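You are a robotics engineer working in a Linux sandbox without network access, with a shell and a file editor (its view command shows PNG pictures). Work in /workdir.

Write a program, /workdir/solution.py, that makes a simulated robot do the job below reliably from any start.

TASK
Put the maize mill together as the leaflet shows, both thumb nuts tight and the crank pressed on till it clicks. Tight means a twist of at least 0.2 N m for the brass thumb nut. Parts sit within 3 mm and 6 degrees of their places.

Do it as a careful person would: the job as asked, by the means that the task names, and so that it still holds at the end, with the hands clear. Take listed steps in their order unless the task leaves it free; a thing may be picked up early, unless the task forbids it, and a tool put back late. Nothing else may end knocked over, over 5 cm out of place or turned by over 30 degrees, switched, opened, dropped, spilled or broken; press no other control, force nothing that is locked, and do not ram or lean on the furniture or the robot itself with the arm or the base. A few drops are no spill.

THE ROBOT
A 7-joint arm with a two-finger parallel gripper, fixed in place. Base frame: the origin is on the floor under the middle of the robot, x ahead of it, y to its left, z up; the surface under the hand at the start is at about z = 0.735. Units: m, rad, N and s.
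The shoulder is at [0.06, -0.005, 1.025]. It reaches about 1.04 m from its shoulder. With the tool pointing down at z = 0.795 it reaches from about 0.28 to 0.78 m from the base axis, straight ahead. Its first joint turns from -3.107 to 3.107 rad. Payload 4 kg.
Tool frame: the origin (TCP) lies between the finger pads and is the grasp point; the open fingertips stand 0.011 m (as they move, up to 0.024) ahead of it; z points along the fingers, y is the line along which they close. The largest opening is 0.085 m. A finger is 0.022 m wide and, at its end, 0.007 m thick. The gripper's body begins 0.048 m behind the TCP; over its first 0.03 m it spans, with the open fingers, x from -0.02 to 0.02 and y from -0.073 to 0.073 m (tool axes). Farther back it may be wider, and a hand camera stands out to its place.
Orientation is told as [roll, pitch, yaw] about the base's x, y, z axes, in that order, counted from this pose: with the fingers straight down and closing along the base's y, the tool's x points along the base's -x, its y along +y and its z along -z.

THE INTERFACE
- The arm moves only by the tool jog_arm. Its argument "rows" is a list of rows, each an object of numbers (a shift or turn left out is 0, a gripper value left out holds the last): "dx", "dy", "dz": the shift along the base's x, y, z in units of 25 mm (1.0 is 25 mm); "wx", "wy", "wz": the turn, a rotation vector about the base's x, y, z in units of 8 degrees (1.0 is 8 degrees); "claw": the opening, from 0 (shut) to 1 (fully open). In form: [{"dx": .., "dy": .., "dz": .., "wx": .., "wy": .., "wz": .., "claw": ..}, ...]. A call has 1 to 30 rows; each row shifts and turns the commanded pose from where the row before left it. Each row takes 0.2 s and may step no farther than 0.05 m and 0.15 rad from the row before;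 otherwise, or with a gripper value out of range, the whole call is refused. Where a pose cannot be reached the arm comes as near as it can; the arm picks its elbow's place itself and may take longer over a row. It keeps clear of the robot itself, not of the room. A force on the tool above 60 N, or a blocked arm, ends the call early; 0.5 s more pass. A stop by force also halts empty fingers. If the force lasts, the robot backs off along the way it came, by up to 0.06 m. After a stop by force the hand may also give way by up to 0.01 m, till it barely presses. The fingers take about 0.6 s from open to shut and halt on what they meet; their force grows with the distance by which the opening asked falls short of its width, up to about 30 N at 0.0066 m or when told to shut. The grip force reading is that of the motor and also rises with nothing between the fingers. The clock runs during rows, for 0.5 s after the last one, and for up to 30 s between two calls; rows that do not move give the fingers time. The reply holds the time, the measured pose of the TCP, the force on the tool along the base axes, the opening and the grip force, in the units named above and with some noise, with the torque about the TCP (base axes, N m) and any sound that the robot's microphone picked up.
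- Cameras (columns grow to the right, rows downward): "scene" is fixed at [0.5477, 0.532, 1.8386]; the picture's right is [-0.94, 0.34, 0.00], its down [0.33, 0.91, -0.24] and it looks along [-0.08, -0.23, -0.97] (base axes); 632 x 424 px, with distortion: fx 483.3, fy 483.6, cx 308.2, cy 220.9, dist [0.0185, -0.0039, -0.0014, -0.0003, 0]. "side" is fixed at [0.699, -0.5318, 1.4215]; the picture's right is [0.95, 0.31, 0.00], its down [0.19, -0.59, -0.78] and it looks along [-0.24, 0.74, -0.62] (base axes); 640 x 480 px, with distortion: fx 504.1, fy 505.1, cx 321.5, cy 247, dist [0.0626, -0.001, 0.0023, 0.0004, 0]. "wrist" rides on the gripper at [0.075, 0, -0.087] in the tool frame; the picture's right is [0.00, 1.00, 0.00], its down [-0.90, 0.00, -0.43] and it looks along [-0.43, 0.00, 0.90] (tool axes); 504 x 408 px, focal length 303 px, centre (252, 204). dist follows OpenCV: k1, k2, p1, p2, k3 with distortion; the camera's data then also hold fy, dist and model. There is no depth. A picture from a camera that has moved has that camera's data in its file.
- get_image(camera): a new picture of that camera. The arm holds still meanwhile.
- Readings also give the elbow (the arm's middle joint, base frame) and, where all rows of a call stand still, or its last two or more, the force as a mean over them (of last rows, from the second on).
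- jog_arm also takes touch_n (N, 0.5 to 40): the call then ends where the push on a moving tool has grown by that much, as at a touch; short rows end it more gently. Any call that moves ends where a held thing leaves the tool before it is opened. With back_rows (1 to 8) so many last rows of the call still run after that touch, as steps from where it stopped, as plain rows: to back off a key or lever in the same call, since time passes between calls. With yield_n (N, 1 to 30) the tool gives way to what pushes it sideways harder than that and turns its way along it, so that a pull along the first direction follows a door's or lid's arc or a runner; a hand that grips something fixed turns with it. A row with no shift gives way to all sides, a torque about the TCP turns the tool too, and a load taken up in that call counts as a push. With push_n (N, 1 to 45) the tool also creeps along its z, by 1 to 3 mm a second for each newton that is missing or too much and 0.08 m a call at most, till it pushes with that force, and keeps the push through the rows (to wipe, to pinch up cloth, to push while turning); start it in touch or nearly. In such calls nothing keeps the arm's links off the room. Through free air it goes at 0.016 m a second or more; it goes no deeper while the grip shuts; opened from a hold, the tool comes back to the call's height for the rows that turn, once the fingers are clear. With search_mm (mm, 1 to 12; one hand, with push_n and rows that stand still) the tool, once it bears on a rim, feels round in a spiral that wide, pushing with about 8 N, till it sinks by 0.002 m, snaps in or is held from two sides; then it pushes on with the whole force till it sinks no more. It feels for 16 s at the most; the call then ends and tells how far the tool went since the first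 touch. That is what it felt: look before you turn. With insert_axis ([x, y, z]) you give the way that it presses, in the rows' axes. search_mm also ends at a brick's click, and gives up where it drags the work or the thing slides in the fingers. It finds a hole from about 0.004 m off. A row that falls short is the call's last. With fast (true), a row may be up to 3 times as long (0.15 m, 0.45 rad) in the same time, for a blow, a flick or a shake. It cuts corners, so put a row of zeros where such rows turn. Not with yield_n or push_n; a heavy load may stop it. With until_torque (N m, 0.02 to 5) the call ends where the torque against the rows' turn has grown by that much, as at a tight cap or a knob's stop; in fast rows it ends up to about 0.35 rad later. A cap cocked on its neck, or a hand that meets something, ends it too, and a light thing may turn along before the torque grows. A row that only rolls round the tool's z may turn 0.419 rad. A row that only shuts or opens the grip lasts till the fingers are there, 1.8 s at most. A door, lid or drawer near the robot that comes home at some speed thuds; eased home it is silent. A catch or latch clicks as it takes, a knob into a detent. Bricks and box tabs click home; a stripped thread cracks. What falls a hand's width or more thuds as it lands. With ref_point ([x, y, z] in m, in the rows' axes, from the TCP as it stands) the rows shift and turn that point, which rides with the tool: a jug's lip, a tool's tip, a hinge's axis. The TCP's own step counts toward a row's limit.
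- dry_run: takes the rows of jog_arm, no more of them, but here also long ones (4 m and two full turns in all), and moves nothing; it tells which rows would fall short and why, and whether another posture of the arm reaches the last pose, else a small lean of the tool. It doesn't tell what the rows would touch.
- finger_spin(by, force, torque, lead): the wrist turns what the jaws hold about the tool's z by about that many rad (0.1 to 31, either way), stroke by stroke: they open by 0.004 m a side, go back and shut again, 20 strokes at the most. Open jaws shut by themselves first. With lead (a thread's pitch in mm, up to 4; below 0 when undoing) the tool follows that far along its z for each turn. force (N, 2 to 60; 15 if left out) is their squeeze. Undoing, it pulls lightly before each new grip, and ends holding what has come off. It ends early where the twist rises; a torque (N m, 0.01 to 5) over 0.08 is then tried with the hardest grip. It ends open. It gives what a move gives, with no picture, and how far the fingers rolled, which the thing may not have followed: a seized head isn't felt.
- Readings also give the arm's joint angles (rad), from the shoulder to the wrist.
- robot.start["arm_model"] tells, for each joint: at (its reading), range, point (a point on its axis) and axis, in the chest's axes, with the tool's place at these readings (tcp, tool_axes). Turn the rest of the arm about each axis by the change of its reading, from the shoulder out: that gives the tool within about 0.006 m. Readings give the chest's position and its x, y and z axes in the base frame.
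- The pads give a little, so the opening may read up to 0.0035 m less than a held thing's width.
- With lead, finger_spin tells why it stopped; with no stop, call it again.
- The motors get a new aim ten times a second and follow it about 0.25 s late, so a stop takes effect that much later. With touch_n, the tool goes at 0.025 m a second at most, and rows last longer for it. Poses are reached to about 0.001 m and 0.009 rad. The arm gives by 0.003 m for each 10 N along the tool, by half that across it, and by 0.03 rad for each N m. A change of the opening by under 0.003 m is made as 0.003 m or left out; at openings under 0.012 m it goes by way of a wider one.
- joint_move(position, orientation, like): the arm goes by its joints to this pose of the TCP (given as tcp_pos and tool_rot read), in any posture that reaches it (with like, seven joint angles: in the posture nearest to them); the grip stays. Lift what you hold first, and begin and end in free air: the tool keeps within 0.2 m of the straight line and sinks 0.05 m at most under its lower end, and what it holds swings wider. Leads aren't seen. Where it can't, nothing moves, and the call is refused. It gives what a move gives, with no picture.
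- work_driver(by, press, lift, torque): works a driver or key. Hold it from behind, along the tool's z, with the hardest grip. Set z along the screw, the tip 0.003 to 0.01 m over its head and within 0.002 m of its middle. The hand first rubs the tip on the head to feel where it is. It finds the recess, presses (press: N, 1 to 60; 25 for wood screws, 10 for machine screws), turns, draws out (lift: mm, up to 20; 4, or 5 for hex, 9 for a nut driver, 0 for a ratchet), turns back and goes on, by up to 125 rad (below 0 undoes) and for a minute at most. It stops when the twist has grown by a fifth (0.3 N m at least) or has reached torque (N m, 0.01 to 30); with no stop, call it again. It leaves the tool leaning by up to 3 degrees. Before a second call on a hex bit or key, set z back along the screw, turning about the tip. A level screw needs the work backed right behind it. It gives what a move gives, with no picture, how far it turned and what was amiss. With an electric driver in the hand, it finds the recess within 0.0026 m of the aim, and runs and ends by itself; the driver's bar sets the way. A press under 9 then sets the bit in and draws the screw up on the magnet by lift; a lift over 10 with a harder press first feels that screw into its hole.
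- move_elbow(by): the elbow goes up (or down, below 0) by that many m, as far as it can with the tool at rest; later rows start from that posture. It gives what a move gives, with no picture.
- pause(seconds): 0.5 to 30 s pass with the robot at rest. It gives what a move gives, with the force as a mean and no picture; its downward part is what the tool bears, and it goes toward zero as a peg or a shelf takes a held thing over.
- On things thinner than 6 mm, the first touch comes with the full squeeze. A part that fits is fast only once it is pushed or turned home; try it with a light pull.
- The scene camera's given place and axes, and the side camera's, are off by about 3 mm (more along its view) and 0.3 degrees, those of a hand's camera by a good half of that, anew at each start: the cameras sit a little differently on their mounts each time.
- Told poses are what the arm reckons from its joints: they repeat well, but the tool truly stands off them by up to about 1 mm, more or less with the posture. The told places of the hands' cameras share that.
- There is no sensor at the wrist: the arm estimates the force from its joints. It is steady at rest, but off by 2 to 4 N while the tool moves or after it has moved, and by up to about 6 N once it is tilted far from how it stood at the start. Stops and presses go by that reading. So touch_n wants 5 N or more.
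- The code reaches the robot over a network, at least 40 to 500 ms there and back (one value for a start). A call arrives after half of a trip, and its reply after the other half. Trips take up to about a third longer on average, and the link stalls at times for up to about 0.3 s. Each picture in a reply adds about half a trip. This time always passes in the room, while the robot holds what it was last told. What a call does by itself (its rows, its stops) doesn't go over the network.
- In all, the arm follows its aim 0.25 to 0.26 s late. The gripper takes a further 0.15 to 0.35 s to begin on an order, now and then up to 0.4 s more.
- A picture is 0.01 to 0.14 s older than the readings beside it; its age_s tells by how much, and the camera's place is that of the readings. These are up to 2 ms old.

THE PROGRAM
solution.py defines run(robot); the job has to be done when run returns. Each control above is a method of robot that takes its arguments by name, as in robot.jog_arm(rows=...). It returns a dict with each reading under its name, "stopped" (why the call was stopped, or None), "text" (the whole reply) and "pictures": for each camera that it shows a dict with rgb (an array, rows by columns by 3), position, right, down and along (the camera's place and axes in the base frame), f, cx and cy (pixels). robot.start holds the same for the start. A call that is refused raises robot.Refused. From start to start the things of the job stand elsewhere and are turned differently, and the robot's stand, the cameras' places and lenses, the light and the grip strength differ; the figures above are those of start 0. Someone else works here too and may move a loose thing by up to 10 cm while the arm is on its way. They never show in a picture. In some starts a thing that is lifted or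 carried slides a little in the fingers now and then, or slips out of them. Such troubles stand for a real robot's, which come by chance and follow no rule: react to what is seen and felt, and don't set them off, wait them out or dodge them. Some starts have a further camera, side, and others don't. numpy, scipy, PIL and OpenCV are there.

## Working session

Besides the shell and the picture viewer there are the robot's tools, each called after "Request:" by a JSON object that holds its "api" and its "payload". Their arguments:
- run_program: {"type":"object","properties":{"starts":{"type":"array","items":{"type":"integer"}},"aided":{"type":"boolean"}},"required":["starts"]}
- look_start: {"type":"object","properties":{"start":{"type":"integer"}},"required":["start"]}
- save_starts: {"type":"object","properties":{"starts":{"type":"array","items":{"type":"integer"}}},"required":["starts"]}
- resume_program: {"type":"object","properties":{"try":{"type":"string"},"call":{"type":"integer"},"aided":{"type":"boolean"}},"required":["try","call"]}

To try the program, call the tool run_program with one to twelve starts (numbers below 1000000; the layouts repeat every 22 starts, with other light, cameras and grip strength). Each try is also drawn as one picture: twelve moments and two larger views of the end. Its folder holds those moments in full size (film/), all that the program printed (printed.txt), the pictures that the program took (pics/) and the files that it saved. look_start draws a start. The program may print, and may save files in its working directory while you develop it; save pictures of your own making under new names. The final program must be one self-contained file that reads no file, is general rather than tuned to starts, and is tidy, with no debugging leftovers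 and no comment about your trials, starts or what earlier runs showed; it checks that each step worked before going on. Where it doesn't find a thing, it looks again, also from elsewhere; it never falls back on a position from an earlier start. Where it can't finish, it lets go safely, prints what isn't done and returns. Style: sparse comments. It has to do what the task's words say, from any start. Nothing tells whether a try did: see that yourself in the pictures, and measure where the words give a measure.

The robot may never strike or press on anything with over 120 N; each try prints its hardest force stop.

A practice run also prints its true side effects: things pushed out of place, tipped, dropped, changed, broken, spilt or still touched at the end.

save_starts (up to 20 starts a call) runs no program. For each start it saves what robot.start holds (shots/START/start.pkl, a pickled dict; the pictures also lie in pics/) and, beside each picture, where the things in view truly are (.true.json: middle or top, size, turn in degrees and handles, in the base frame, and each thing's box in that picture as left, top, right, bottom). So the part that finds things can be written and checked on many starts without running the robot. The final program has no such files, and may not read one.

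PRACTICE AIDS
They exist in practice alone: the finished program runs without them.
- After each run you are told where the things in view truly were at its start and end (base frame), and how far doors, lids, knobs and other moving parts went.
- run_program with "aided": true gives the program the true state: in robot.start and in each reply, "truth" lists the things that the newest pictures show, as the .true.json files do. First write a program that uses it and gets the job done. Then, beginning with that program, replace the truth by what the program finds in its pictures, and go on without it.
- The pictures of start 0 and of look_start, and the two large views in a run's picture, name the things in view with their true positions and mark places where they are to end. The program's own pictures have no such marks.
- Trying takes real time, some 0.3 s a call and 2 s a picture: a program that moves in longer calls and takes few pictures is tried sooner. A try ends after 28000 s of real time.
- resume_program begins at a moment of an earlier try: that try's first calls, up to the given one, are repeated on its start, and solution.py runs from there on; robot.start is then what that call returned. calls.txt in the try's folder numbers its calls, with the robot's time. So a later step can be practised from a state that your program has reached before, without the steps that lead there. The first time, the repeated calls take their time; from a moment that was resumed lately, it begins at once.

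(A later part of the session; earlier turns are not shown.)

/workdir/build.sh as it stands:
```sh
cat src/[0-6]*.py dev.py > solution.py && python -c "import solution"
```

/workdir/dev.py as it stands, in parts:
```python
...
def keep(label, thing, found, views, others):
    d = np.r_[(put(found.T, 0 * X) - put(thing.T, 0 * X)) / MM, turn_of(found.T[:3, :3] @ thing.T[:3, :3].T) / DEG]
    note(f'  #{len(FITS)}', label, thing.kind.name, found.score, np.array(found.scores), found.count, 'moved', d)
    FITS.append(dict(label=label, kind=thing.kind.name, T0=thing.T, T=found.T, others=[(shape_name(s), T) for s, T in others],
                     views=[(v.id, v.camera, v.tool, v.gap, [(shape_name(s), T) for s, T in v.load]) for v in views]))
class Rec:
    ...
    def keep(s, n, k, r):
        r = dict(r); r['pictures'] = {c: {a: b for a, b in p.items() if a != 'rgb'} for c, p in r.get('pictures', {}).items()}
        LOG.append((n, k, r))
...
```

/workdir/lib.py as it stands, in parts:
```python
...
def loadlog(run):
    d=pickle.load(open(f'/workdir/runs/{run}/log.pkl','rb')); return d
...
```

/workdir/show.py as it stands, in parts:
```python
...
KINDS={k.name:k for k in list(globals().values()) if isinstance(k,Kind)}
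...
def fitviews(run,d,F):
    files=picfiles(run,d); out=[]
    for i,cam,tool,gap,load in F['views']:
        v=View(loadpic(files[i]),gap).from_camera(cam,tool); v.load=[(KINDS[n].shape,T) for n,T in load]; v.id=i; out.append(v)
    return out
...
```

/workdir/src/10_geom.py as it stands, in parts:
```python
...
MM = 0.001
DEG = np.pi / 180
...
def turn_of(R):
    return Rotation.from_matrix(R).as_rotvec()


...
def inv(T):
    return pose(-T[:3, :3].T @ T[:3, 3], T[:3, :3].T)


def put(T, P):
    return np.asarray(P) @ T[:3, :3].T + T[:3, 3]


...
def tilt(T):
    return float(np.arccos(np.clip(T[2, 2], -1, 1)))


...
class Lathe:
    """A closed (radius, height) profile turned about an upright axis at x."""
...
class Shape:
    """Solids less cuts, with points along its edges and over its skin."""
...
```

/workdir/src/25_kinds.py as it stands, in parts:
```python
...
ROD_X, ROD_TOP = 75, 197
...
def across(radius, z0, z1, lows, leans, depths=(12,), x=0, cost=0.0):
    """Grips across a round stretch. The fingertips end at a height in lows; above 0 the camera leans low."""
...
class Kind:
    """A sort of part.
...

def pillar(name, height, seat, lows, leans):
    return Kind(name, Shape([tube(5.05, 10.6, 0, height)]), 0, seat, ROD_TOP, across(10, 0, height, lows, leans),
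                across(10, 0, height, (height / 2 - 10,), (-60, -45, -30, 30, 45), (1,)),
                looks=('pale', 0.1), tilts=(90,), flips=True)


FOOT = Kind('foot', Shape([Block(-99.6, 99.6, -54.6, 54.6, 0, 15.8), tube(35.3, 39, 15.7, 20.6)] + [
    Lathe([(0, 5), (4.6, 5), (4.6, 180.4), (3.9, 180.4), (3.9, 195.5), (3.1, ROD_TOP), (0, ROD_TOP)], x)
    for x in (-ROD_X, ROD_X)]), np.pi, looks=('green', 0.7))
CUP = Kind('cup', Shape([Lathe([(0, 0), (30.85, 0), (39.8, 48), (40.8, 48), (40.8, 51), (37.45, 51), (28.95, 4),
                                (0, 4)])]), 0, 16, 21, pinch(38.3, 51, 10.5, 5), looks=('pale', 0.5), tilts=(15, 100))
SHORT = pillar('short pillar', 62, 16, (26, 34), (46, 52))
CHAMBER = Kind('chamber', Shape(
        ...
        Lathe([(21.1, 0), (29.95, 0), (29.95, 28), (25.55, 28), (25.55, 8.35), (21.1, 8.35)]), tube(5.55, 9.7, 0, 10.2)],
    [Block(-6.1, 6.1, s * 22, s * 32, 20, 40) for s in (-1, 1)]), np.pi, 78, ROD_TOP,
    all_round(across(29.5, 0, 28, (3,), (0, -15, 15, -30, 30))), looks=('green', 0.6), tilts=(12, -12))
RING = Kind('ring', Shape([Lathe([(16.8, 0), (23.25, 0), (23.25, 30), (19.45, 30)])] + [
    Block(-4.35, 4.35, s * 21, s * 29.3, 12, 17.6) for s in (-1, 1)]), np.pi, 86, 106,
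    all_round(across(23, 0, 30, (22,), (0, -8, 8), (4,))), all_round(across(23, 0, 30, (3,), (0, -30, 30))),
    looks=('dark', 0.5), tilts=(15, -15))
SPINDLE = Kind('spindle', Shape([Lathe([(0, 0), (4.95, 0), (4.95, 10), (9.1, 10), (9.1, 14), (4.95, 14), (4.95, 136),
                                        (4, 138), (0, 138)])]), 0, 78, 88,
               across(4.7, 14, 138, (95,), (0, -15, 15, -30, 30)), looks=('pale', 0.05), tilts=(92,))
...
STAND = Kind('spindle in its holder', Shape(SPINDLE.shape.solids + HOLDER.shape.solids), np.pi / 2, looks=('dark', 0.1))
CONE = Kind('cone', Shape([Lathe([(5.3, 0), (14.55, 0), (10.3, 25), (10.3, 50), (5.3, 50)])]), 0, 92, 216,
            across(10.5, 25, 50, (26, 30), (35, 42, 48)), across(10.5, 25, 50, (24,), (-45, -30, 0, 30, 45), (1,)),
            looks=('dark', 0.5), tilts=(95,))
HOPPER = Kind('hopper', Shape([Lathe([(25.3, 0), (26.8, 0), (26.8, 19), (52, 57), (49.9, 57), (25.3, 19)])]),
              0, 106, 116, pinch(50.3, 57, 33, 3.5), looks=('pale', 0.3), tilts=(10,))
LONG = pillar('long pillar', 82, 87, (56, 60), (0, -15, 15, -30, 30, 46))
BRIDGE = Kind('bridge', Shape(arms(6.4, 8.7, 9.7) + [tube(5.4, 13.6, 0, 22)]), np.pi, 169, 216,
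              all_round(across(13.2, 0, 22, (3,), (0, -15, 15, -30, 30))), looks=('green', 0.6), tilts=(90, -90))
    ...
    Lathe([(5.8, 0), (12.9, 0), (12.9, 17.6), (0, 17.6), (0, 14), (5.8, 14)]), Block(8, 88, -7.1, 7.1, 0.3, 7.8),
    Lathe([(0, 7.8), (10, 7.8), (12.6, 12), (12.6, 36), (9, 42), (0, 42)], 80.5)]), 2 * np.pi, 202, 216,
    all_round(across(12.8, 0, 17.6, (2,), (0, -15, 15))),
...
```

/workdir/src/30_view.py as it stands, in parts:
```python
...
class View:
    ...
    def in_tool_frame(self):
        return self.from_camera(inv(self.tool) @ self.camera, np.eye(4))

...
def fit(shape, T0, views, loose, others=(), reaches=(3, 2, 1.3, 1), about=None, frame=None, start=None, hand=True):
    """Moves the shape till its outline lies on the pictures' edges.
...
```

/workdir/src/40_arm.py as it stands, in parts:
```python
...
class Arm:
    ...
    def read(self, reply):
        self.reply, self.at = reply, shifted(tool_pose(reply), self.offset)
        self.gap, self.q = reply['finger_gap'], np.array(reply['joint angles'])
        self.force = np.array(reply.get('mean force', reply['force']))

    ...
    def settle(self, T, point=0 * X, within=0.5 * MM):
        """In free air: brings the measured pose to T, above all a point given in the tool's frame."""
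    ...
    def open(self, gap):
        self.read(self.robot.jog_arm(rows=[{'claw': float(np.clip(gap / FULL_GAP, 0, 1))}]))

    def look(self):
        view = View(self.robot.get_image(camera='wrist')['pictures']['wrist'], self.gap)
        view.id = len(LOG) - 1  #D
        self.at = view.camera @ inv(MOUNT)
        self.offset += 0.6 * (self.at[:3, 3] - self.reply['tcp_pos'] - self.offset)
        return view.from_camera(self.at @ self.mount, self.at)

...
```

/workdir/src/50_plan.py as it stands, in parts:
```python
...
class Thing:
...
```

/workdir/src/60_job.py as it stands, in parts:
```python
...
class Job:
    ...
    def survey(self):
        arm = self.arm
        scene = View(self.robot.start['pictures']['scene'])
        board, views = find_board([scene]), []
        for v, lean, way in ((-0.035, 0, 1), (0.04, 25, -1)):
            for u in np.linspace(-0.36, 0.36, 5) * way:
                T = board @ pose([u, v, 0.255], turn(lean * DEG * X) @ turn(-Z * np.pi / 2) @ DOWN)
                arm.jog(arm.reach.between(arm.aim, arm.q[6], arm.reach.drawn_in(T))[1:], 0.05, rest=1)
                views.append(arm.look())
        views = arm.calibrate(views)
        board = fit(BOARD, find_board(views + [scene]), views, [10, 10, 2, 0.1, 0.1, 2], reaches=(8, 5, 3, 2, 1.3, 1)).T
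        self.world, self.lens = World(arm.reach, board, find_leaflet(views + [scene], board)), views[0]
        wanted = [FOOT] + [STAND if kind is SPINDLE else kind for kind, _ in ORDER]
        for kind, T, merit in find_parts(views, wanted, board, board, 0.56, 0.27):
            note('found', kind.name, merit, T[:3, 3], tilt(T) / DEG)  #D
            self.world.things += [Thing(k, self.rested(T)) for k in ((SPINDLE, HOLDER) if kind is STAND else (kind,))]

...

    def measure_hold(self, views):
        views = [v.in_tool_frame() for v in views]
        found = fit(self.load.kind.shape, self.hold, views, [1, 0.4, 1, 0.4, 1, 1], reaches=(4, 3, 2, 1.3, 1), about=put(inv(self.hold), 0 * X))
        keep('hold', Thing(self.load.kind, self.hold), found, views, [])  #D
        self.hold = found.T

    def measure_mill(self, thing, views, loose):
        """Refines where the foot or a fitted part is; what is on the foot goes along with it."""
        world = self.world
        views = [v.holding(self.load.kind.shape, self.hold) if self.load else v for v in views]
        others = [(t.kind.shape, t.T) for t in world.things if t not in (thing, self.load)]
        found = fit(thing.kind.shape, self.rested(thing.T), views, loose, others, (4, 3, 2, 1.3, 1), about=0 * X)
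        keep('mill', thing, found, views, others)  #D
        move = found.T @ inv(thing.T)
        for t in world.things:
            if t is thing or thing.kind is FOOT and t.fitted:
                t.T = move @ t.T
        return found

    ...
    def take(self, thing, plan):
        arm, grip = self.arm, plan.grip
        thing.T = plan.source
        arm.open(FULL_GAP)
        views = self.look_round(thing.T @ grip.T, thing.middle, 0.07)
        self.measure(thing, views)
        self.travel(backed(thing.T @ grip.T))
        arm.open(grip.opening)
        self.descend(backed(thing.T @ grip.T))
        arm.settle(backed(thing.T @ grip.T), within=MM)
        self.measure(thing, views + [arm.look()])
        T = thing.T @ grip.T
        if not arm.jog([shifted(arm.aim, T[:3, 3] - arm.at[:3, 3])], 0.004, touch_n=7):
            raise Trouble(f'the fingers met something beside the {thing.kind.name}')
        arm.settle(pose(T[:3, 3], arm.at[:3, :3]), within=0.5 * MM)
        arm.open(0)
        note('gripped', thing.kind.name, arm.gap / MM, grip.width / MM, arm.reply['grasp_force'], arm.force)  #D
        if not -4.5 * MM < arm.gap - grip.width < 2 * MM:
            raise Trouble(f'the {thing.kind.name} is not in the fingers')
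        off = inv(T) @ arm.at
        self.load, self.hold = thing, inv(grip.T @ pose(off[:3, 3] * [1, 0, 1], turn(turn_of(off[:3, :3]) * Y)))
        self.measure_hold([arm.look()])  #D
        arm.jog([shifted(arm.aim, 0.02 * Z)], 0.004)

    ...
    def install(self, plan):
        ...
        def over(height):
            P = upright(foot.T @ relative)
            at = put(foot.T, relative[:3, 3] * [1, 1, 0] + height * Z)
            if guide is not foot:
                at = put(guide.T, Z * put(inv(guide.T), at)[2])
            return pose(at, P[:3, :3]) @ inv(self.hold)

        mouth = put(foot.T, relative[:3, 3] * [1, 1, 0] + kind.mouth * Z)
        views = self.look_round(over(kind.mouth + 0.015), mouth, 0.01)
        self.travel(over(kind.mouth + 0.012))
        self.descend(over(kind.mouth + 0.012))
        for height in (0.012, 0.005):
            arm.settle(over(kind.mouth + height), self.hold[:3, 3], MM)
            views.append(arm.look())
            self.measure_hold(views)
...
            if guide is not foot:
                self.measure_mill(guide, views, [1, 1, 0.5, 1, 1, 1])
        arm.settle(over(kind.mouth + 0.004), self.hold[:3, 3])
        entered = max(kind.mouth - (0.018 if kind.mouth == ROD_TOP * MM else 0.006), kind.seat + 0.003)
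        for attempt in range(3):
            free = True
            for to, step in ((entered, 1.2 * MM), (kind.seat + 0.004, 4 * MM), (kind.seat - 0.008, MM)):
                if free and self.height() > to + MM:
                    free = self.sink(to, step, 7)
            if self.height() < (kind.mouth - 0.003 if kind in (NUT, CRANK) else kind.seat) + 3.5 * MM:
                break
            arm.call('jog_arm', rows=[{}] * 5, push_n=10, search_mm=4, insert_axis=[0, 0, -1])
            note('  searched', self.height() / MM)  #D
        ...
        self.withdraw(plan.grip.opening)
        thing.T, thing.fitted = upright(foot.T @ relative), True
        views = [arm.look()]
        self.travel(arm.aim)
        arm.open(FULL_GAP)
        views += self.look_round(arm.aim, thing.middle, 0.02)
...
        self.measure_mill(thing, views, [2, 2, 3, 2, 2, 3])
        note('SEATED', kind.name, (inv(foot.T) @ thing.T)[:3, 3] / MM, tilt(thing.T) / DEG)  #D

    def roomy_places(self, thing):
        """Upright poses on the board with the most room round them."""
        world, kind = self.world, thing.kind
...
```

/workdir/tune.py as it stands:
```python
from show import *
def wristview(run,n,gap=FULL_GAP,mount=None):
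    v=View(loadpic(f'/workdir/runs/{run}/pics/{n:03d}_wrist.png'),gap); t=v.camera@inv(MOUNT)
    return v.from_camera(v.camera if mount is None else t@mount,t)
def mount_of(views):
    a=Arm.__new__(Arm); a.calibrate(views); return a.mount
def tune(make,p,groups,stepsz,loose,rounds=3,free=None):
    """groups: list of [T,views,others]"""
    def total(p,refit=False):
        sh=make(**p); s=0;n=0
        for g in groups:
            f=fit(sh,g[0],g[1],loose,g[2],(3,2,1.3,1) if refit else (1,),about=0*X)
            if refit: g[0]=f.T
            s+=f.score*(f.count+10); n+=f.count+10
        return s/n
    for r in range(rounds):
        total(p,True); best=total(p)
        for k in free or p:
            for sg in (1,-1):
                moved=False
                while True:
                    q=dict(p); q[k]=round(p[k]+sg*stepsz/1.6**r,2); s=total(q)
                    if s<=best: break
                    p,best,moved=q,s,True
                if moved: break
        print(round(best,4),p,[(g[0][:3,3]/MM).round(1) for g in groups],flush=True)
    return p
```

```bash
cd /workdir && cat > nt.sh <<'E'
# usage: nt.sh run [from-call] [to-call]
grep -v -e cand -e '] found' runs/$1/notes.txt | awk -v a=${2:-0} -v b=${3:-99999} -F'[][]' '!/^\[/ || ($2>=a && $2<=b)' | sed 's/  */ /g' | cut -c1-${W:-200}
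E
sh nt.sh 007_start0 48; sh nt.sh 007_start10 100
```

```text
[48] #5 hold cup 0.66 [0.67 0.63 0.69] 855 moved [ 0.11 -0.03 -0.09 -0.11 0.05 -0.05]
[48] #6 mill foot 0.65 [0.7 0.61 0.67] 1343 moved [-0.04 -0.4 -0.46 -0.01 -0.01 0.36]
[49] settled 1 [0.46 0.24 1.25] [ 5.84 -0.97 -2.07]
[50] #7 hold cup 0.67 [0.67 0.63 0.69 0.68] 1140 moved [ 0.02 -0.01 -0.03 -0.03 0.01 -0.01]
[50] #8 mill foot 0.64 [0.69 0.63 0.63 0.63] 1782 moved [ 0.17 0.03 0.01 0.01 -0.01 -0.04]
[54] settled 3 [ 0.15 -0.64 0.62] [ 5.95 -0.47 -2.96]
[55] sink 19.00 True 18.78 [-0.3 1.9 1.7] [-0.21 0.07 0.05]
[56] halted stopped in row 6: the force on the tool changed by [ 1. -0.5 2.8] [ 0.64 0.65 -0.19 1.8 0.45 0.68 0.01] [1.11 1.02 8.87]
[56] sink 8.00 False 17.28 [ 1. -0.5 2.8] [0.04 0.33 0.13]
[67] #9 mill foot 0.67 [0.68 0.64 0.71] 1740 moved [ 0.14 0.27 -0.03 0.01 0.07 -0.37]
[67] #10 mill cup 0.73 [0.73 0.72 0.76] 1101 moved [ 0.3 -0.81 0.5 -0.66 0.26 0.02]
[67] SEATED cup [-0.44 -0.74 16.5 ] 0.73
[68] STEP 1 clock 110.80 cpu 29.09
[68] PLAN short pillar -1 True 6.48 lean 46.00
[73] #11 measure short pillar 0.68 [0.7 0.73] 257 moved [ 0.55 -0.18 0.15 0.36 0.25 -0.01]
[73] #12 flat short pillar 0.68 [0.69 0.72] 257 moved [ 0.7 -0.39 0.13 0.03 0. -0.01]
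[76] settled 0 [ 0.51 0.18 -0.05] [-1.64 3.35 5.17]
[77] #13 measure short pillar 0.70 [0.68 0.72 0.76] 378 moved [-0.39 0.3 -0.13 0.48 0.57 0. ]
[77] #14 flat short pillar 0.70 [0.69 0.72 0.74] 378 moved [-0.02 -0.02 -0.08 0.01 0.02 0.01]
[80] settled 2 [ 0.16 -0.22 0.69] [1.59 1.39 1.28]
[81] gripped short pillar 21.60 20.00 29.70 [1.41 3.85 0.85]
[82] #15 hold short pillar 0.61 [0.68] 95 moved [ 0.12 0.01 0.2 -0. 0.44 0.02]
[91] settled 1 [ 0.28 0.24 -0.56] [ 0.24 -1.67 -0.23]
[92] #16 hold short pillar 0.65 [0.66 0.68 0.68] 324 moved [-0.15 -0.09 0.03 0.02 0.79 -0.06]
[92] #17 mill foot 0.75 [0.78 0.76 0.74] 1195 moved [-0.07 -0.39 0.53 -0.07 -0.03 0.07]
[93] settled 1 [0.13 0.22 0.07] [4.49 3.93 1.88]
[94] #18 hold short pillar 0.67 [0.67 0.7 0.7 0.69] 372 moved [ 0.03 -0.01 -0.01 0. 0.5 -0.1 ]
[94] #19 mill foot 0.75 [0.79 0.76 0.74 0.74] 1580 moved [-0.02 -0.04 0. -0.01 0.01 0. ]
[98] settled 3 [0.99 0.16 0.41] [-3.3 -0.38 2.65]
[99] sink 179.00 True 179.58 [ 1.8 2.7 -0.9] [-0.21 -0.06 0.57]
[101] sink 20.00 True 18.78 [ 1.5 6.2 -0.7] [-0.32 0.3 0.47]
[102] halted stopped in row 7: the force on the tool changed by [2.2 4.9 0.5] [-0.05 0.77 -0.02 2.06 -1.16 0.91 -0.4 ] [-1.29 1.02 7.52]
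[102] sink 8.00 False 16.96 [2.2 4.9 0.5] [-0.31 0.37 0.47]
[113] #20 mill foot 0.68 [0.58 0.76 0.68] 2141 moved [ 0.24 0.3 0.09 0.06 -0.04 0.07]
[113] #21 mill short pillar 0.65 [0.59 0.78 0.71] 272 moved [-0.77 0.14 0.75 0.23 0.5 -0.01]
[113] SEATED short pillar [-75.38 0.7 16.71] 0.54
[114] STEP 2 clock 180.50 cpu 33.61
[114] PLAN short pillar 1 True 7.61 lean 46.00
[120] #22 measure short pillar 0.76 [0.79 0.8 ] 259 moved [ 0.13 0.03 0.09 -0.26 -0.79 0.02]
[120] #23 flat short pillar 0.76 [0.78 0.79] 252 moved [-0.12 0.13 -0.02 -0.03 -0.04 0.02]
[124] settled 1 [ 0.19 -0.51 0.17] [-1.02 2.66 4.4 ]
[125] #24 measure short pillar 0.76 [0.79 0.8 0.76] 380 moved [ 0.22 -0.05 0.13 -0.2 -0.95 0.01]
[125] #25 flat short pillar 0.75 [0.78 0.79 0.74] 374 moved [-0.08 0.02 0.02 0. -0.02 0.01]
[127] settled 1 [ 0.41 -0.08 -0.12] [0. 0. 0.]
[128] gripped short pillar 21.60 20.00 30.00 [-0.02 1.61 1.51]
[129] #26 hold short pillar 0.69 [0.76] 95 moved [ 0.4 -0.05 -0.84 0.01 0.79 0.06]
[138] settled 1 [0.54 0. 0.75] [-1.63 2.94 -2.62]
[139] #27 hold short pillar 0.76 [0.81 0.76 0.79] 282 moved [-0.33 0.04 0.32 -0.01 0.5 -0.03]
[139] #28 mill foot 0.68 [0.7 0.7 0.66] 682 moved [-0.1 -0.15 -0.15 0.05 0.04 -0.09]
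[141] settled 2 [-0.12 0.16 -0.23] [ 0.04 -5.52 3.39]
[142] #29 hold short pillar 0.78 [0.81 0.77 0.79 0.8 ] 408 moved [ 0.03 -0. -0.01 0. 0.4 0.01]
[142] #30 mill foot 0.66 [0.69 0.7 0.67 0.63] 934 moved [-0.02 0.21 0.1 0.01 0.01 0.01]
[146] settled 3 [ 0.43 0.38 -0.1 ] [-2.73 -1.61 -4.43]
[147] sink 179.00 True 179.92 [0.2 0.8 3.4] [0.41 0.23 0.15]
[149] sink 20.00 True 19.42 [0.4 2.2 5.4] [ 0.39 0.48 -0.06]
[150] halted stopped in row 8: the force on the tool changed by [0. 0.2 6.6] [ 0.9 1.11 -0.3 1.14 0.99 1.5 0.73] [ 0.45 -2.59 8.67]
[150] sink 8.00 False 17.12 [0. 0.2 6.6] [0.63 0.43 0.25]
[161] #31 mill foot 0.66 [0.55 0.71 0.7 ] 2073 moved [ 0.01 -0.1 0.08 -0.04 -0.07 -0. ]
[161] #32 mill short pillar 0.68 [0.71 0.64 0.74] 270 moved [ 0.6 -0.47 0.58 -0.28 -0.29 -0. ]
[161] SEATED short pillar [75.01 -0.77 16.58] 0.48
[162] STEP 3 clock 256.40 cpu 35.67
[162] PLAN chamber 0 True 4.77 lean 0.26
[167] #33 measure chamber 0.70 [0.67 0.73] 1282 moved [ 0.23 -0.27 -0.08 -0.36 -0.21 0.16]
[167] #34 flat chamber 0.70 [0.67 0.73] 1280 moved [ 0.2 -0.22 -0.05 -0.05 -0.07 0.14]
[170] settled 0 [ 0.16 -0.13 0.34] [1.77 3.08 1.56]
[171] #35 measure chamber 0.68 [0.66 0.73 0.66] 1882 moved [ 0.06 0.07 -0.03 0.05 0.01 0.03]
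[171] #36 flat chamber 0.68 [0.66 0.73 0.66] 1882 moved [ 0.06 0.07 -0.03 0.05 0.03 0.02]
[172] settled 0 [0.14 0.03 0.19] [0. 0. 0.]
[173] gripped chamber 60.00 59.00 29.60 [0.31 0.25 1.47]
[174] #37 hold chamber 0.59 [0.6] 547 moved [ 0.28 0. -0.28 -0.13 0.1 -0.27]
[184] settled 1 [ 0.22 0.12 -0.63] [ 0.41 -0.78 2.11]
[185] #38 hold chamber 0.56 [0.54 0.57 0.56] 1641 moved [-0.24 -0.11 0.08 0.21 -0.29 0.25]
[185] #39 mill foot 0.73 [0.79 0.67 0.74] 1328 moved [ 0.05 0.15 -0.36 -0.02 0.02 0.03]
[186] settled 1 [ 0.64 0.4 -0.11] [ 0.41 3.2 -3. ]
[187] #40 hold chamber 0.56 [0.54 0.58 0.56 0.57] 2184 moved [-0.03 -0.01 0.03 0.06 -0.02 0.02]
[187] #41 mill foot 0.74 [0.79 0.67 0.74 0.79] 1665 moved [-0.01 -0.01 -0.04 -0. 0.01 -0. ]
[191] settled 3 [0.28 0.69 0.31] [-0.61 2.78 -0.76]
[192] sink 179.00 True 178.59 [ 1.1 2.5 -1.7] [-0.35 0.01 -0.02]
[193] sink 82.00 True 80.89 [ 0.7 0.4 -1.1] [-0.11 0.09 0.05]
[194] halted stopped in row 6: the force on the tool changed by [0.2 0.5 0.7] [ 0.52 0.67 -0.12 1.61 0.1 0.87 -0.57] [-1.07 -0.73 6.43]
[194] sink 70.00 False 78.89 [0.2 0.5 0.7] [-0.13 -0.04 0.05]
[206] #42 mill foot 0.68 [0.68 0.75 0.64] 1254 moved [-0.01 -0.04 -0.26 0.03 -0. 0. ]
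[206] #43 mill chamber 0.66 [0.6 0.69 0.71] 1772 moved [0.75 0.31 1.61 0.12 0.21 0.08]
[206] SEATED chamber [ 0.74 -0.41 79.61] 0.26
[207] STEP 4 clock 321.40 cpu 39.74
[207] PLAN ring 0 False 5.82 lean 0.26
[213] #44 measure ring 0.66 [0.72 0.63] 471 moved [ 1.44 0.32 -0.24 0.58 -0.63 0.03]
[213] #45 flat ring 0.65 [0.71 0.62] 470 moved [ 1.28 0.16 -0.19 0.06 -0.06 0.12]
[217] settled 1 [-0.73 -0.2 0.1 ] [ 5.62 0.78 -0.31]
[218] #46 measure ring 0.65 [0.71 0.62 0.66] 704 moved [ 0.09 0.16 -0.05 0.54 -0.79 0.27]
[218] #47 flat ring 0.64 [0.71 0.61 0.64] 703 moved [-0.14 -0.02 -0.06 0.06 -0.08 0.71]
[219] settled 0 [ 0.06 -0.36 -0.28] [0. 0. 0.]
[220] gripped ring 48.00 46.00 30.30 [0.51 1.08 2.26]
[220] TROUBLE the ring is not in the fingers
[220] cpu 78.50
[109] #20 mill foot 0.70 [0.61 0.76 0.71] 2132 moved [-0.21 0.09 -0.28 -0.08 -0.02 0.18]
[109] #21 mill short pillar 0.72 [0.66 0.73 0.85] 285 moved [ 0.44 0.09 0.44 0.02 -0.38 -0. ]
[109] SEATED short pillar [-74.73 0.36 16.51] 0.41
[110] STEP 2 clock 193.60 cpu 39.14
[110] PLAN short pillar 1 True 7.39 lean 46.00
[116] #22 measure short pillar 0.72 [0.73 0.77] 257 moved [ 0.36 0.54 -0.14 0.22 0.09 0.01]
[116] #23 flat short pillar 0.72 [0.72 0.77] 256 moved [ 0.48 0.41 -0.05 0.05 0. 0.01]
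[120] settled 1 [ 0.15 0.23 -0.13] [ 0.78 -0.1 -1.74]
[121] #24 measure short pillar 0.71 [0.73 0.75 0.7 ] 379 moved [-0.67 0.22 -0.3 0.31 0.6 0.03]
[121] #25 flat short pillar 0.71 [0.72 0.77 0.69] 377 moved [-0.1 -0.06 -0.04 -0.03 0.04 0.03]
[122] settled 0 [0.27 0.19 0.1 ] [0. 0. 0.]
[123] gripped short pillar 22.10 20.00 35.30 [-1.62 -3.36 0.63]
[123] TROUBLE the short pillar is not in the fingers
[123] cpu 40.74
```

```bash
cd /workdir && python show.py 007_start0 14 15 18 29 40:3f 41:3f 43:0f 43:2f
```

```text
(no output)
```

View /workdir/v/a.png

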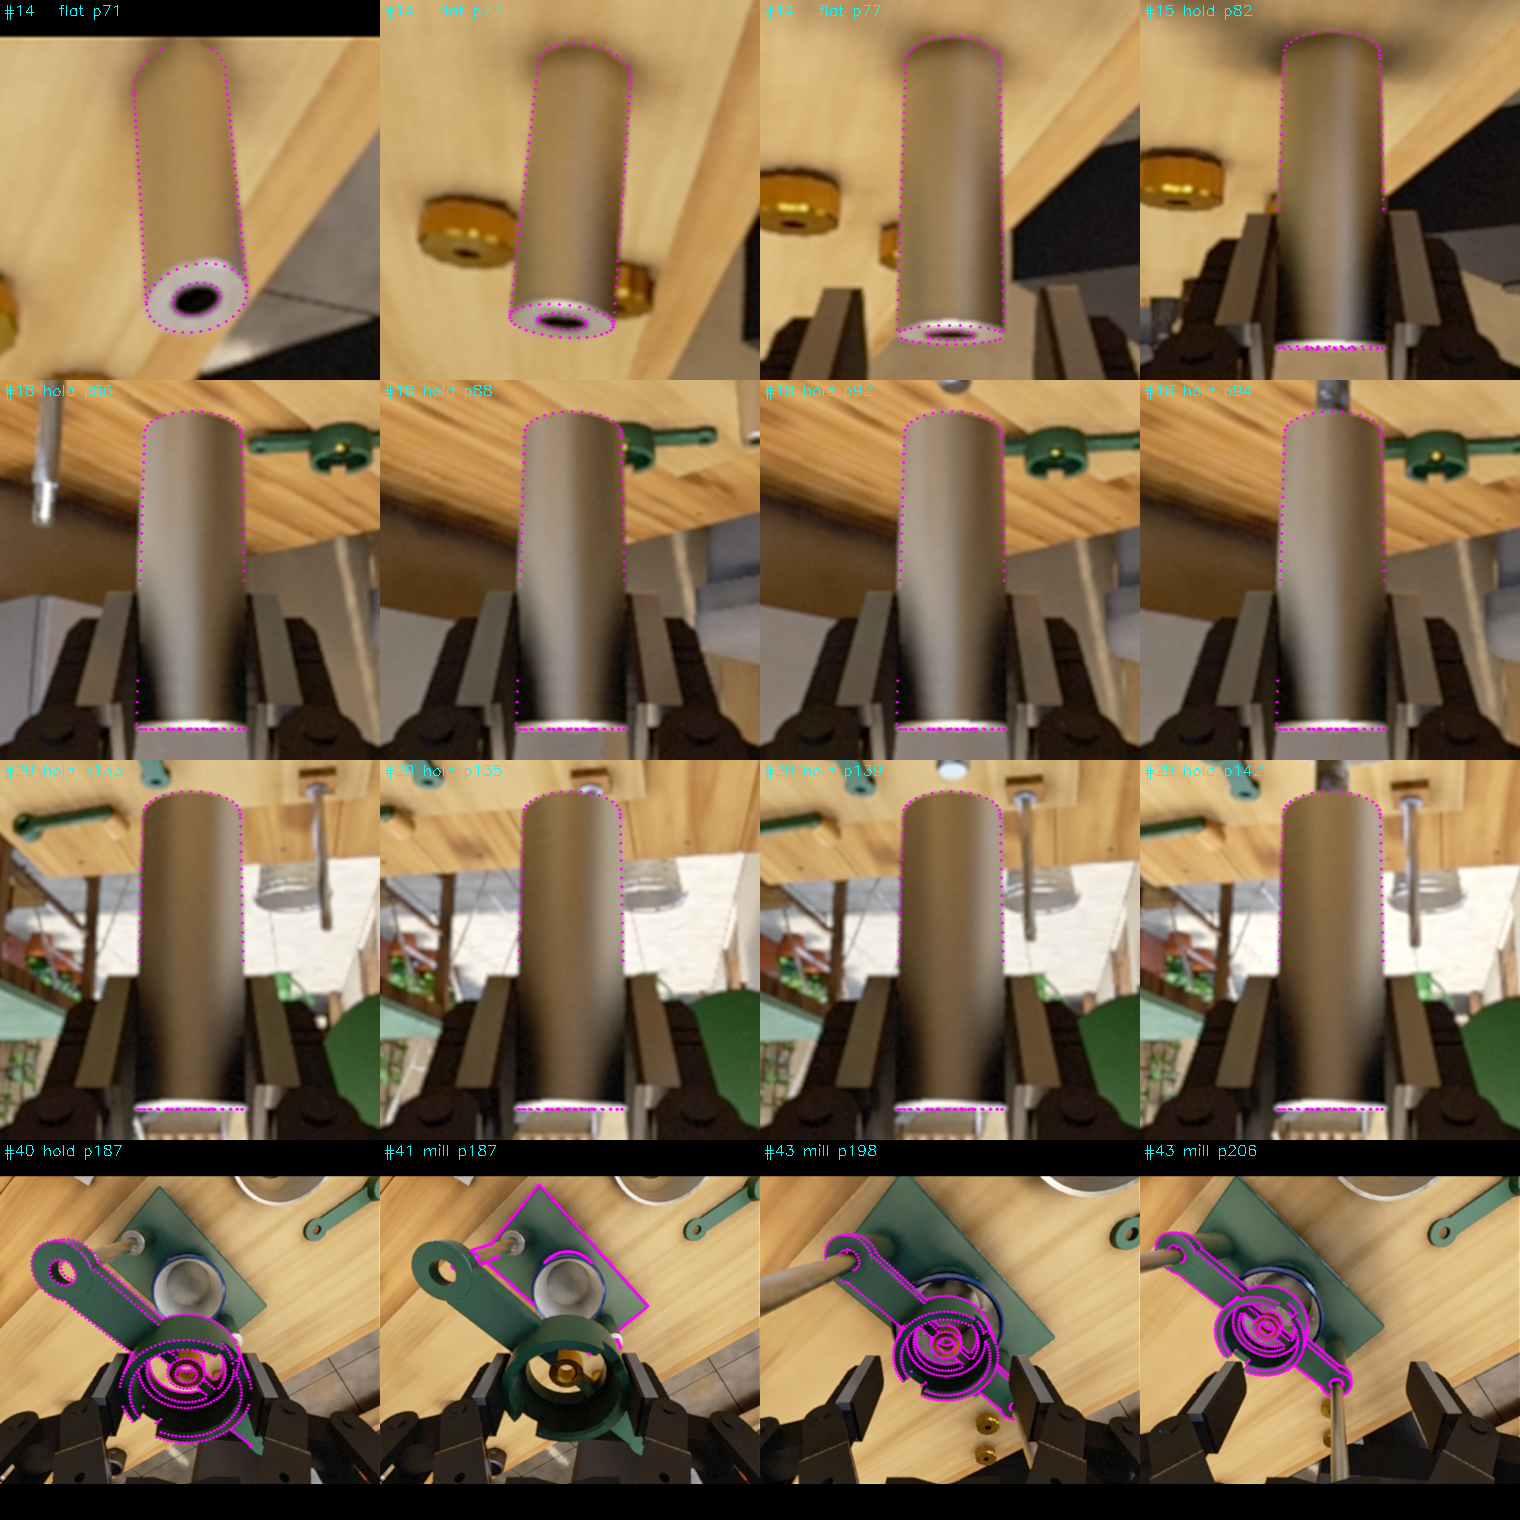

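```bash
cd /workdir && python - <<'E'
from tune import *
def groups(run,ns):
    d=loadlog(run); out=[]
    for n in ns:
        F=d['fits'][n]; out.append([F['T'],fitviews(run,d,F),[(KINDS[k].shape,T) for k,T in F['others']]])
    return out
def make(r=10.6,ri=5.05,h=62,c=.8,cz=.8):
    return Shape([Lathe([(ri,0),(r-c,0),(r,cz),(r,h-cz),(r-c,h),(ri,h)])])
g=groups('007_start0',(14,25))+groups('007_start10',(14,25))
p=tune(make,dict(r=10.6,ri=5.05,h=62,c=.8,cz=.8),g,.3,[1,1,.3,.05,.05,1],3)
sh=make(**p)
for gg in g:
    f=fit(sh,gg[0],gg[1],[2,2,2,3,3,3],gg[2]); print(f.score,tilt(f.T)/DEG,(f.T-gg[0])[:3,3]/MM)
for run,ns in (('007_start0',(15,26)),('007_start10',(15,))):
    d=loadlog(run)
    for n in ns:
        F=d['fits'][n]; H=F['T0']
        for vs in (fitviews(run,d,F),fitviews(run,d,d['fits'][n+3])):
          for s in (SHORT.shape,sh):
            f=fit(s,H,vs,[3,.4,3,.4,5,1],reaches=(4,3,2,1.3,1),about=put(inv(H),0*X)); print(run,n,len(vs),round(f.score,2),((f.T-H)[:3,3]/MM).round(2),(turn_of(f.T[:3,:3]@H[:3,:3].T)/DEG).round(2))
E
```

```text
0.7415 {'r': 10.9, 'ri': 5.05, 'h': 62.3, 'c': 1.4, 'cz': 0.8} [array([357.9, 135.5, 744.1]), array([136.2, 605.5, 744.1]), array([245.6, 766.8, 743.9]), array([294.2, 605.5, 743.9])]
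0.7479 {'r': 10.9, 'ri': 5.05, 'h': 62.3, 'c': 1.4, 'cz': 0.61} [array([357.6, 135.7, 743.9]), array([136.8, 605.3, 743.8]), array([245.3, 767.3, 743.4]), array([293.9, 605.6, 743.5])]
0.7517 {'r': 10.9, 'ri': 5.05, 'h': 62.3, 'c': 1.16, 'cz': 0.61} [array([357.4, 135.8, 743.7]), array([137.1, 605.2, 743.7]), array([245.2, 767.5, 743.3]), array([293.9, 605.6, 743.4])]
0.7390356005876666 0.17333968400740207 [-0.0051  0.0913 -0.0987]
0.805337420809578 0.2971948233171564 [ 0.0883  0.0485 -0.1661]
0.7232442939854827 0.8689957800949897 [-0.2211  0.3835  0.0556]
0.7580334484032105 0.29001306307881647 [-0.1837  0.1175 -0.0438]
007_start0 15 1 0.66 [0.25 0.   0.11] [-0.    1.78  0.01]
007_start0 15 1 0.72 [-0.05  0.03  0.96] [-0.01  0.    0.1 ]
007_start0 15 4 0.68 [ 0.02 -0.09  0.22] [ 0.02  1.96 -0.19]
007_start0 15 4 0.8 [-0.27 -0.09  1.04] [ 0.01 -0.56  0.18]
007_start0 26 1 0.71 [ 0.64 -0.05 -1.12] [0.01 1.76 0.01]
007_start0 26 1 0.75 [ 0.28 -0.04 -0.06] [ 0.01  0.11 -0.02]
007_start0 26 4 0.75 [ 0.13  0.   -0.55] [-0.    1.83  0.12]
007_start0 26 4 0.83 [-0.17  0.07  0.46] [-0.01 -0.04  0.19]
007_start10 15 1 0.65 [ 2.06  0.08 -1.56] [-0.02  1.15  0.14]
007_start10 15 1 0.68 [-0.23 -0.01  1.29] [ 0.   -0.46 -0.08]
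007_start10 15 4 0.76 [-0.2  -0.02  0.85] [0.   0.91 0.06]
007_start10 15 4 0.84 [-0.34  0.02  1.47] [-0.01 -0.56  0.21]
```

```bash
cd /workdir && python - <<'E'
p='/workdir/src/25_kinds.py'; s=open(p).read()
a=s.index("def pillar("); b=s.index("FOOT = Kind(")
s=s[:a]+"""def pillar(name, height, seat, lows, leans):
    body = Lathe([(5.05, 0), (9.8, 0), (10.9, 0.7), (10.9, height - 0.7), (9.8, height), (5.05, height)])
    return Kind(name, Shape([body]), 0, seat, ROD_TOP, across(10.9, 0, height, lows, leans),
                across(10.9, 0, height, (height / 2 - 10,), (-60, -45, -30, 30, 45), (1,)),
                looks=('pale', 0.1), tilts=(90,), flips=True)


"""+s[b:]
for o,n in (("0, 16, 21, pinch","0, 16.5, 21, pinch"),("'short pillar', 62, 16,","'short pillar', 62.3, 16.5,"),("np.pi, 78, ROD_TOP","np.pi, 79, ROD_TOP"),
            ("np.pi, 86, 106","np.pi, 87, 107"),("0, 78, 88,","0, 79, 89,"),("0, 92, 216,","0, 93, 217,"),("0, 106, 116, pinch","0, 107, 117, pinch"),
            ("'long pillar', 82, 87,","'long pillar', 82.3, 88,"),("np.pi, 169, 216","np.pi, 170, 217"),("2 * np.pi, 202, 216","2 * np.pi, 203, 217"),
            ("across(29.5, 0, 28","across(30, 0, 28"),("across(23, 0, 30, (22,)","across(23.6, 0, 30, (22.5,)"),("across(23, 0, 30, (3,)","across(23.6, 0, 30, (3,)"),("across(10.5, 25, 50, (26, 30)","across(10.5, 25, 50, (27, 30)")):
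    assert o in s,o; s=s.replace(o,n)
open(p,'w').write(s)
p='/workdir/src/60_job.py'; s=open(p).read()
a=s.index("    def measure_hold("); b=s.index("    def measure_mill(")
s=s[:a]+"""    def measure_hold(self, views):
        views, shape = [v.in_tool_frame() for v in views], self.load.kind.shape
        tcp = put(inv(self.gripped), 0 * X)
        found = fit(shape, self.gripped, views, [0.3, 0.3, 0.3, 0.2, 0.15, 0.5], reaches=(3, 2, 1.3, 1), about=tcp)
        keep('hold', Thing(self.load.kind, self.gripped), found, views, [])  #D
        loose = fit(shape, self.gripped, views, [3, 0.5, 3, 1, 5, 3], reaches=(8, 5, 3, 2, 1.3, 1), about=tcp)
        keep(' free', Thing(self.load.kind, self.gripped), loose, views, [])  #D
        self.hold = loose.T if loose.score > found.score + 0.07 else found.T

"""+s[b:]
s=s.replace("if not -4.5 * MM < arm.gap - grip.width < 2 * MM:","if abs(arm.gap - grip.width) > min(4 * MM, 0.6 * grip.width):")
s=s.replace("""        self.measure_hold([arm.look()])  #D
""","""        self.gripped = self.hold
        self.measure_hold([arm.look()])  #D
""")
s=s.replace("""tilt(thing.T) / DEG)  #D

    def roomy""","""tilt(thing.T) / DEG)  #D
        thing.T[2, 3] = foot.T[2, 3] + kind.seat

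    def roomy""")
s=s.replace("""        for height in (0.012, 0.005):
            arm.settle(over(kind.mouth + height), self.hold[:3, 3], MM)
            views.append(arm.look())
            self.measure_hold(views)
            self.measure_mill(foot, views, [2, 2, 0.4, 0.05, 0.05, 1])
            if guide is not foot:
                self.measure_mill(guide, views, [1, 1, 0.5, 1, 1, 1])
""","""        views.append(arm.look())
        self.measure_hold(views)
        self.measure_mill(foot, views, [2, 2, 0.4, 0.05, 0.05, 1])
        if guide is not foot:
            self.measure_mill(guide, views, [1, 1, 0.5, 1, 1, 1])
""")
s=s.replace("""        arm.settle(over(kind.mouth + 0.004), self.hold[:3, 3])
""","""        arm.settle(over(kind.mouth + 0.004), self.hold[:3, 3])
        arm.look()  #D
""")
open(p,'w').write(s)
E
sh build.sh
```

```text
(no output)
```

Request:
{"api": "run_program", "payload": {"starts": [0,10,5,1]}}

```text
start 0: the program ran to its end; ended at 422 s after 228 calls; force stops 0; side effects: mill ring is still touched; picture: runs/008_start0/film.png
truly, at the start (base frame, m): mill foot middle [0.471, 0.282, 0.843], turned -129.0 degrees; enamel meal cup middle [0.342, 0.45, 0.769], turned -60.0 degrees; mill chamber middle [0.292, 0.614, 0.758], turned -167.0 degrees; grinding ring middle [0.1, 0.39, 0.759], turned 88.0 degrees; mill spindle middle [0.768, 0.098, 0.813], turned -45.0 degrees; grinding cone middle [0.037, 0.502, 0.769], turned -25.0 degrees; mill hopper middle [0.619, 0.21, 0.772], turned -45.0 degrees; mill bridge middle [0.602, 0.079, 0.755], turned -48.0 degrees; short mill pillar middle [0.356, 0.136, 0.775], turned -60.0 degrees; long mill pillar middle [0.228, 0.461, 0.785], turned -45.0 degrees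; short mill pillar middle [0.136, 0.605, 0.775], turned -92.0 degrees; long mill pillar middle [0.135, 0.553, 0.785], turned -45.0 degrees; mill crank middle [0.63, -0.09, 0.756], turned 53.0 degrees; brass thumb nut middle [0.319, 0.215, 0.751], turned 139.0 degrees; brass thumb nut middle [0.261, 0.207, 0.751], turned 48.0 degrees; mill parts board middle [0.406, 0.279, 0.745], turned -45.0 degrees
truly, at the end (base frame, m): mill foot middle [0.471, 0.282, 0.843], turned -129.0 degrees; enamel meal cup middle [0.471, 0.282, 0.786], turned -20.0 degrees; mill chamber middle [0.47, 0.282, 0.837], turned 51.0 degrees; grinding ring middle [0.468, 0.283, 0.856], turned 111.0 degrees; mill spindle middle [0.768, 0.098, 0.813], turned -45.0 degrees; grinding cone middle [0.037, 0.502, 0.769], turned -25.0 degrees; mill hopper middle [0.618, 0.21, 0.772], turned -45.0 degrees; mill bridge middle [0.602, 0.079, 0.755], turned -48.0 degrees; short mill pillar middle [0.423, 0.224, 0.792], turned -129.0 degrees; long mill pillar middle [0.228, 0.461, 0.785], turned -45.0 degrees; short mill pillar middle [0.518, 0.341, 0.792], turned -132.0 degrees; long mill pillar middle [0.135, 0.553, 0.785], turned -45.0 degrees; mill crank middle [0.63, -0.09, 0.756], turned 53.0 degrees; brass thumb nut middle [0.319, 0.215, 0.751], turned 139.0 degrees; brass thumb nut middle [0.261, 0.207, 0.751], turned 48.0 degrees; mill parts board middle [0.406, 0.279, 0.745], turned -45.0 degrees
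truly, parts that move: meter cupboard door turns from 0 (shut) to 105 (open) degrees: 0 at the start, 0 to 0 on the way, 0 at the end
Not done: the ring does not go down

start 10: the program ran to its end; ended at 642 s after 397 calls; force stops 0; side effects: mill long0 is still touched; picture: runs/008_start10/film.png
truly, at the start (base frame, m): mill foot middle [0.451, 0.409, 0.843], turned -45.0 degrees; enamel meal cup middle [0.286, 0.346, 0.769], turned 112.0 degrees; mill chamber middle [0.324, 0.663, 0.758], turned -41.0 degrees; grinding ring middle [0.189, 0.535, 0.759], turned 55.0 degrees; mill spindle middle [0.798, 0.211, 0.813], turned -45.0 degrees; grinding cone middle [0.089, 0.639, 0.769], turned -118.0 degrees; mill hopper middle [0.642, 0.332, 0.772], turned -112.0 degrees; mill bridge middle [0.675, 0.139, 0.755], turned -46.0 degrees; short mill pillar middle [0.296, 0.605, 0.775], turned 126.0 degrees; long mill pillar middle [0.26, 0.578, 0.785], turned -45.0 degrees; short mill pillar middle [0.247, 0.767, 0.775], turned 24.0 degrees; long mill pillar middle [0.168, 0.67, 0.785], turned -45.0 degrees; mill crank middle [0.41, 0.198, 0.752], turned -130.0 degrees; brass thumb nut middle [0.395, 0.299, 0.751], turned 102.0 degrees; brass thumb nut middle [0.48, 0.095, 0.744], turned -22.0 degrees
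truly, at the end (base frame, m): mill foot middle [0.451, 0.409, 0.843], turned -45.0 degrees; enamel meal cup middle [0.451, 0.409, 0.786], turned 108.0 degrees; mill chamber middle [0.451, 0.41, 0.837], turned -45.0 degrees; grinding ring middle [0.451, 0.41, 0.848], turned 134.0 degrees; mill spindle middle [0.451, 0.41, 0.892], turned -21.0 degrees; grinding cone middle [0.451, 0.41, 0.862], turned -106.0 degrees; mill hopper middle [0.452, 0.411, 0.879], turned -125.0 degrees; mill bridge middle [0.675, 0.139, 0.755], turned -46.0 degrees; short mill pillar middle [0.504, 0.356, 0.792], turned 96.0 degrees; long mill pillar middle [0.398, 0.462, 0.874], turned -2.0 degrees; short mill pillar middle [0.398, 0.462, 0.792], turned -107.0 degrees; long mill pillar middle [0.168, 0.67, 0.785], turned -45.0 degrees; mill crank middle [0.409, 0.198, 0.752], turned -130.0 degrees; brass thumb nut middle [0.395, 0.299, 0.751], turned 102.0 degrees; brass thumb nut middle [0.479, 0.095, 0.744], turned -22.0 degrees; mill parts board middle [0.437, 0.395, 0.745], turned -45.0 degrees
truly, parts that move: meter cupboard door turns from 0 (shut) to 105 (open) degrees: 0 at the start, 0 to 0 on the way, 0 at the end
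Not done: the long pillar does not go down

start 5: the program ran to its end; ended at 482 s after 225 calls; force stops 0; side effects: mill ring is still touched; picture: runs/008_start5/film.png
truly, at the start (base frame, m): mill foot middle [0.535, -0.013, 0.843], turned 90.0 degrees; enamel meal cup middle [0.709, 0.051, 0.769], turned -174.0 degrees; mill chamber middle [0.687, 0.315, 0.758], turned 161.0 degrees; grinding ring middle [0.458, 0.238, 0.759], turned 81.0 degrees; mill spindle middle [0.657, -0.419, 0.813], turned -91.0 degrees; grinding cone middle [0.438, 0.393, 0.769], turned -27.0 degrees; mill hopper middle [0.637, -0.234, 0.772], turned -91.0 degrees; mill bridge middle [0.528, -0.362, 0.755], turned -152.0 degrees; short mill pillar middle [0.477, 0.158, 0.775], turned 17.0 degrees; long mill pillar middle [0.553, 0.223, 0.785], turned -91.0 degrees; short mill pillar middle [0.627, -0.011, 0.775], turned 86.0 degrees; long mill pillar middle [0.556, 0.353, 0.785], turned -91.0 degrees; mill crank middle [0.348, -0.029, 0.756], turned 84.0 degrees; brass thumb nut middle [0.403, -0.444, 0.751], turned -97.0 degrees; brass thumb nut middle [0.396, -0.256, 0.751], turned -59.0 degrees; mill parts board middle [0.542, -0.032, 0.745], turned -91.0 degrees
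truly, at the end (base frame, m): mill foot middle [0.535, -0.013, 0.843], turned 90.0 degrees; enamel meal cup middle [0.535, -0.012, 0.786], turned 83.0 degrees; mill chamber middle [0.535, -0.013, 0.837], turned 90.0 degrees; grinding ring middle [0.536, -0.012, 0.856], turned 109.0 degrees; mill spindle middle [0.657, -0.419, 0.813], turned -91.0 degrees; grinding cone middle [0.438, 0.393, 0.769], turned -27.0 degrees; mill hopper middle [0.637, -0.234, 0.772], turned -91.0 degrees; mill bridge middle [0.528, -0.362, 0.755], turned -152.0 degrees; short mill pillar middle [0.535, 0.062, 0.792], turned 4.0 degrees; long mill pillar middle [0.553, 0.223, 0.785], turned -91.0 degrees; short mill pillar middle [0.535, -0.088, 0.792], turned -106.0 degrees; long mill pillar middle [0.556, 0.353, 0.785], turned -91.0 degrees; mill crank middle [0.348, -0.029, 0.756], turned 84.0 degrees; brass thumb nut middle [0.403, -0.444, 0.751], turned -97.0 degrees; brass thumb nut middle [0.396, -0.256, 0.751], turned -59.0 degrees; mill parts board middle [0.542, -0.031, 0.745], turned -91.0 degrees
truly, parts that move: meter cupboard door turns from 0 (shut) to 105 (open) degrees: 0 at the start, 0 to 0 on the way, 0 at the end
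Not done: the ring does not go down

start 1: the program ran to its end; ended at 433 s after 227 calls; force stops 0; side effects: mill ring is still touched; picture: runs/008_start1/film.png
truly, at the start (base frame, m): mill foot middle [0.512, 0.136, 0.843], turned -177.0 degrees; enamel meal cup middle [0.403, 0.281, 0.769], turned 37.0 degrees; mill chamber middle [0.677, 0.465, 0.758], turned -111.0 degrees; grinding ring middle [0.413, 0.418, 0.759], turned 119.0 degrees; mill spindle middle [0.663, -0.265, 0.813], turned -90.0 degrees; grinding cone middle [0.397, 0.5, 0.769], turned -153.0 degrees; mill hopper middle [0.659, -0.046, 0.772], turned -147.0 degrees; mill bridge middle [0.533, -0.16, 0.755], turned -93.0 degrees; short mill pillar middle [0.37, 0.162, 0.775], turned -164.0 degrees; long mill pillar middle [0.543, 0.375, 0.785], turned -90.0 degrees; short mill pillar middle [0.596, 0.234, 0.775], turned 58.0 degrees; long mill pillar middle [0.543, 0.505, 0.785], turned -90.0 degrees; mill crank middle [0.548, -0.326, 0.752], turned -9.0 degrees; brass thumb nut middle [0.454, 0.003, 0.751], turned 149.0 degrees; brass thumb nut middle [0.379, -0.214, 0.751], turned -23.0 degrees; mill parts board middle [0.538, 0.12, 0.745], turned -90.0 degrees
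truly, at the end (base frame, m): mill foot middle [0.512, 0.136, 0.843], turned -177.0 degrees; enamel meal cup middle [0.512, 0.136, 0.786], turned 53.0 degrees; mill chamber middle [0.513, 0.137, 0.837], turned -177.0 degrees; grinding ring middle [0.513, 0.137, 0.856], turned -23.0 degrees; mill spindle middle [0.663, -0.265, 0.813], turned -90.0 degrees; grinding cone middle [0.397, 0.5, 0.769], turned -153.0 degrees; mill hopper middle [0.659, -0.046, 0.772], turned -147.0 degrees; mill bridge middle [0.533, -0.16, 0.755], turned -93.0 degrees; short mill pillar middle [0.438, 0.132, 0.792], turned -117.0 degrees; long mill pillar middle [0.543, 0.375, 0.785], turned -90.0 degrees; short mill pillar middle [0.587, 0.14, 0.792], turned -151.0 degrees; long mill pillar middle [0.543, 0.505, 0.785], turned -90.0 degrees; mill crank middle [0.549, -0.326, 0.752], turned -9.0 degrees; brass thumb nut middle [0.454, 0.003, 0.751], turned 149.0 degrees; brass thumb nut middle [0.379, -0.214, 0.751], turned -23.0 degrees; mill parts board middle [0.538, 0.12, 0.745], turned -90.0 degrees
truly, parts that move: meter cupboard door turns from 0 (shut) to 105 (open) degrees: 0 at the start, 0 to 0 on the way, 0 at the end
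Not done: the ring does not go down
```

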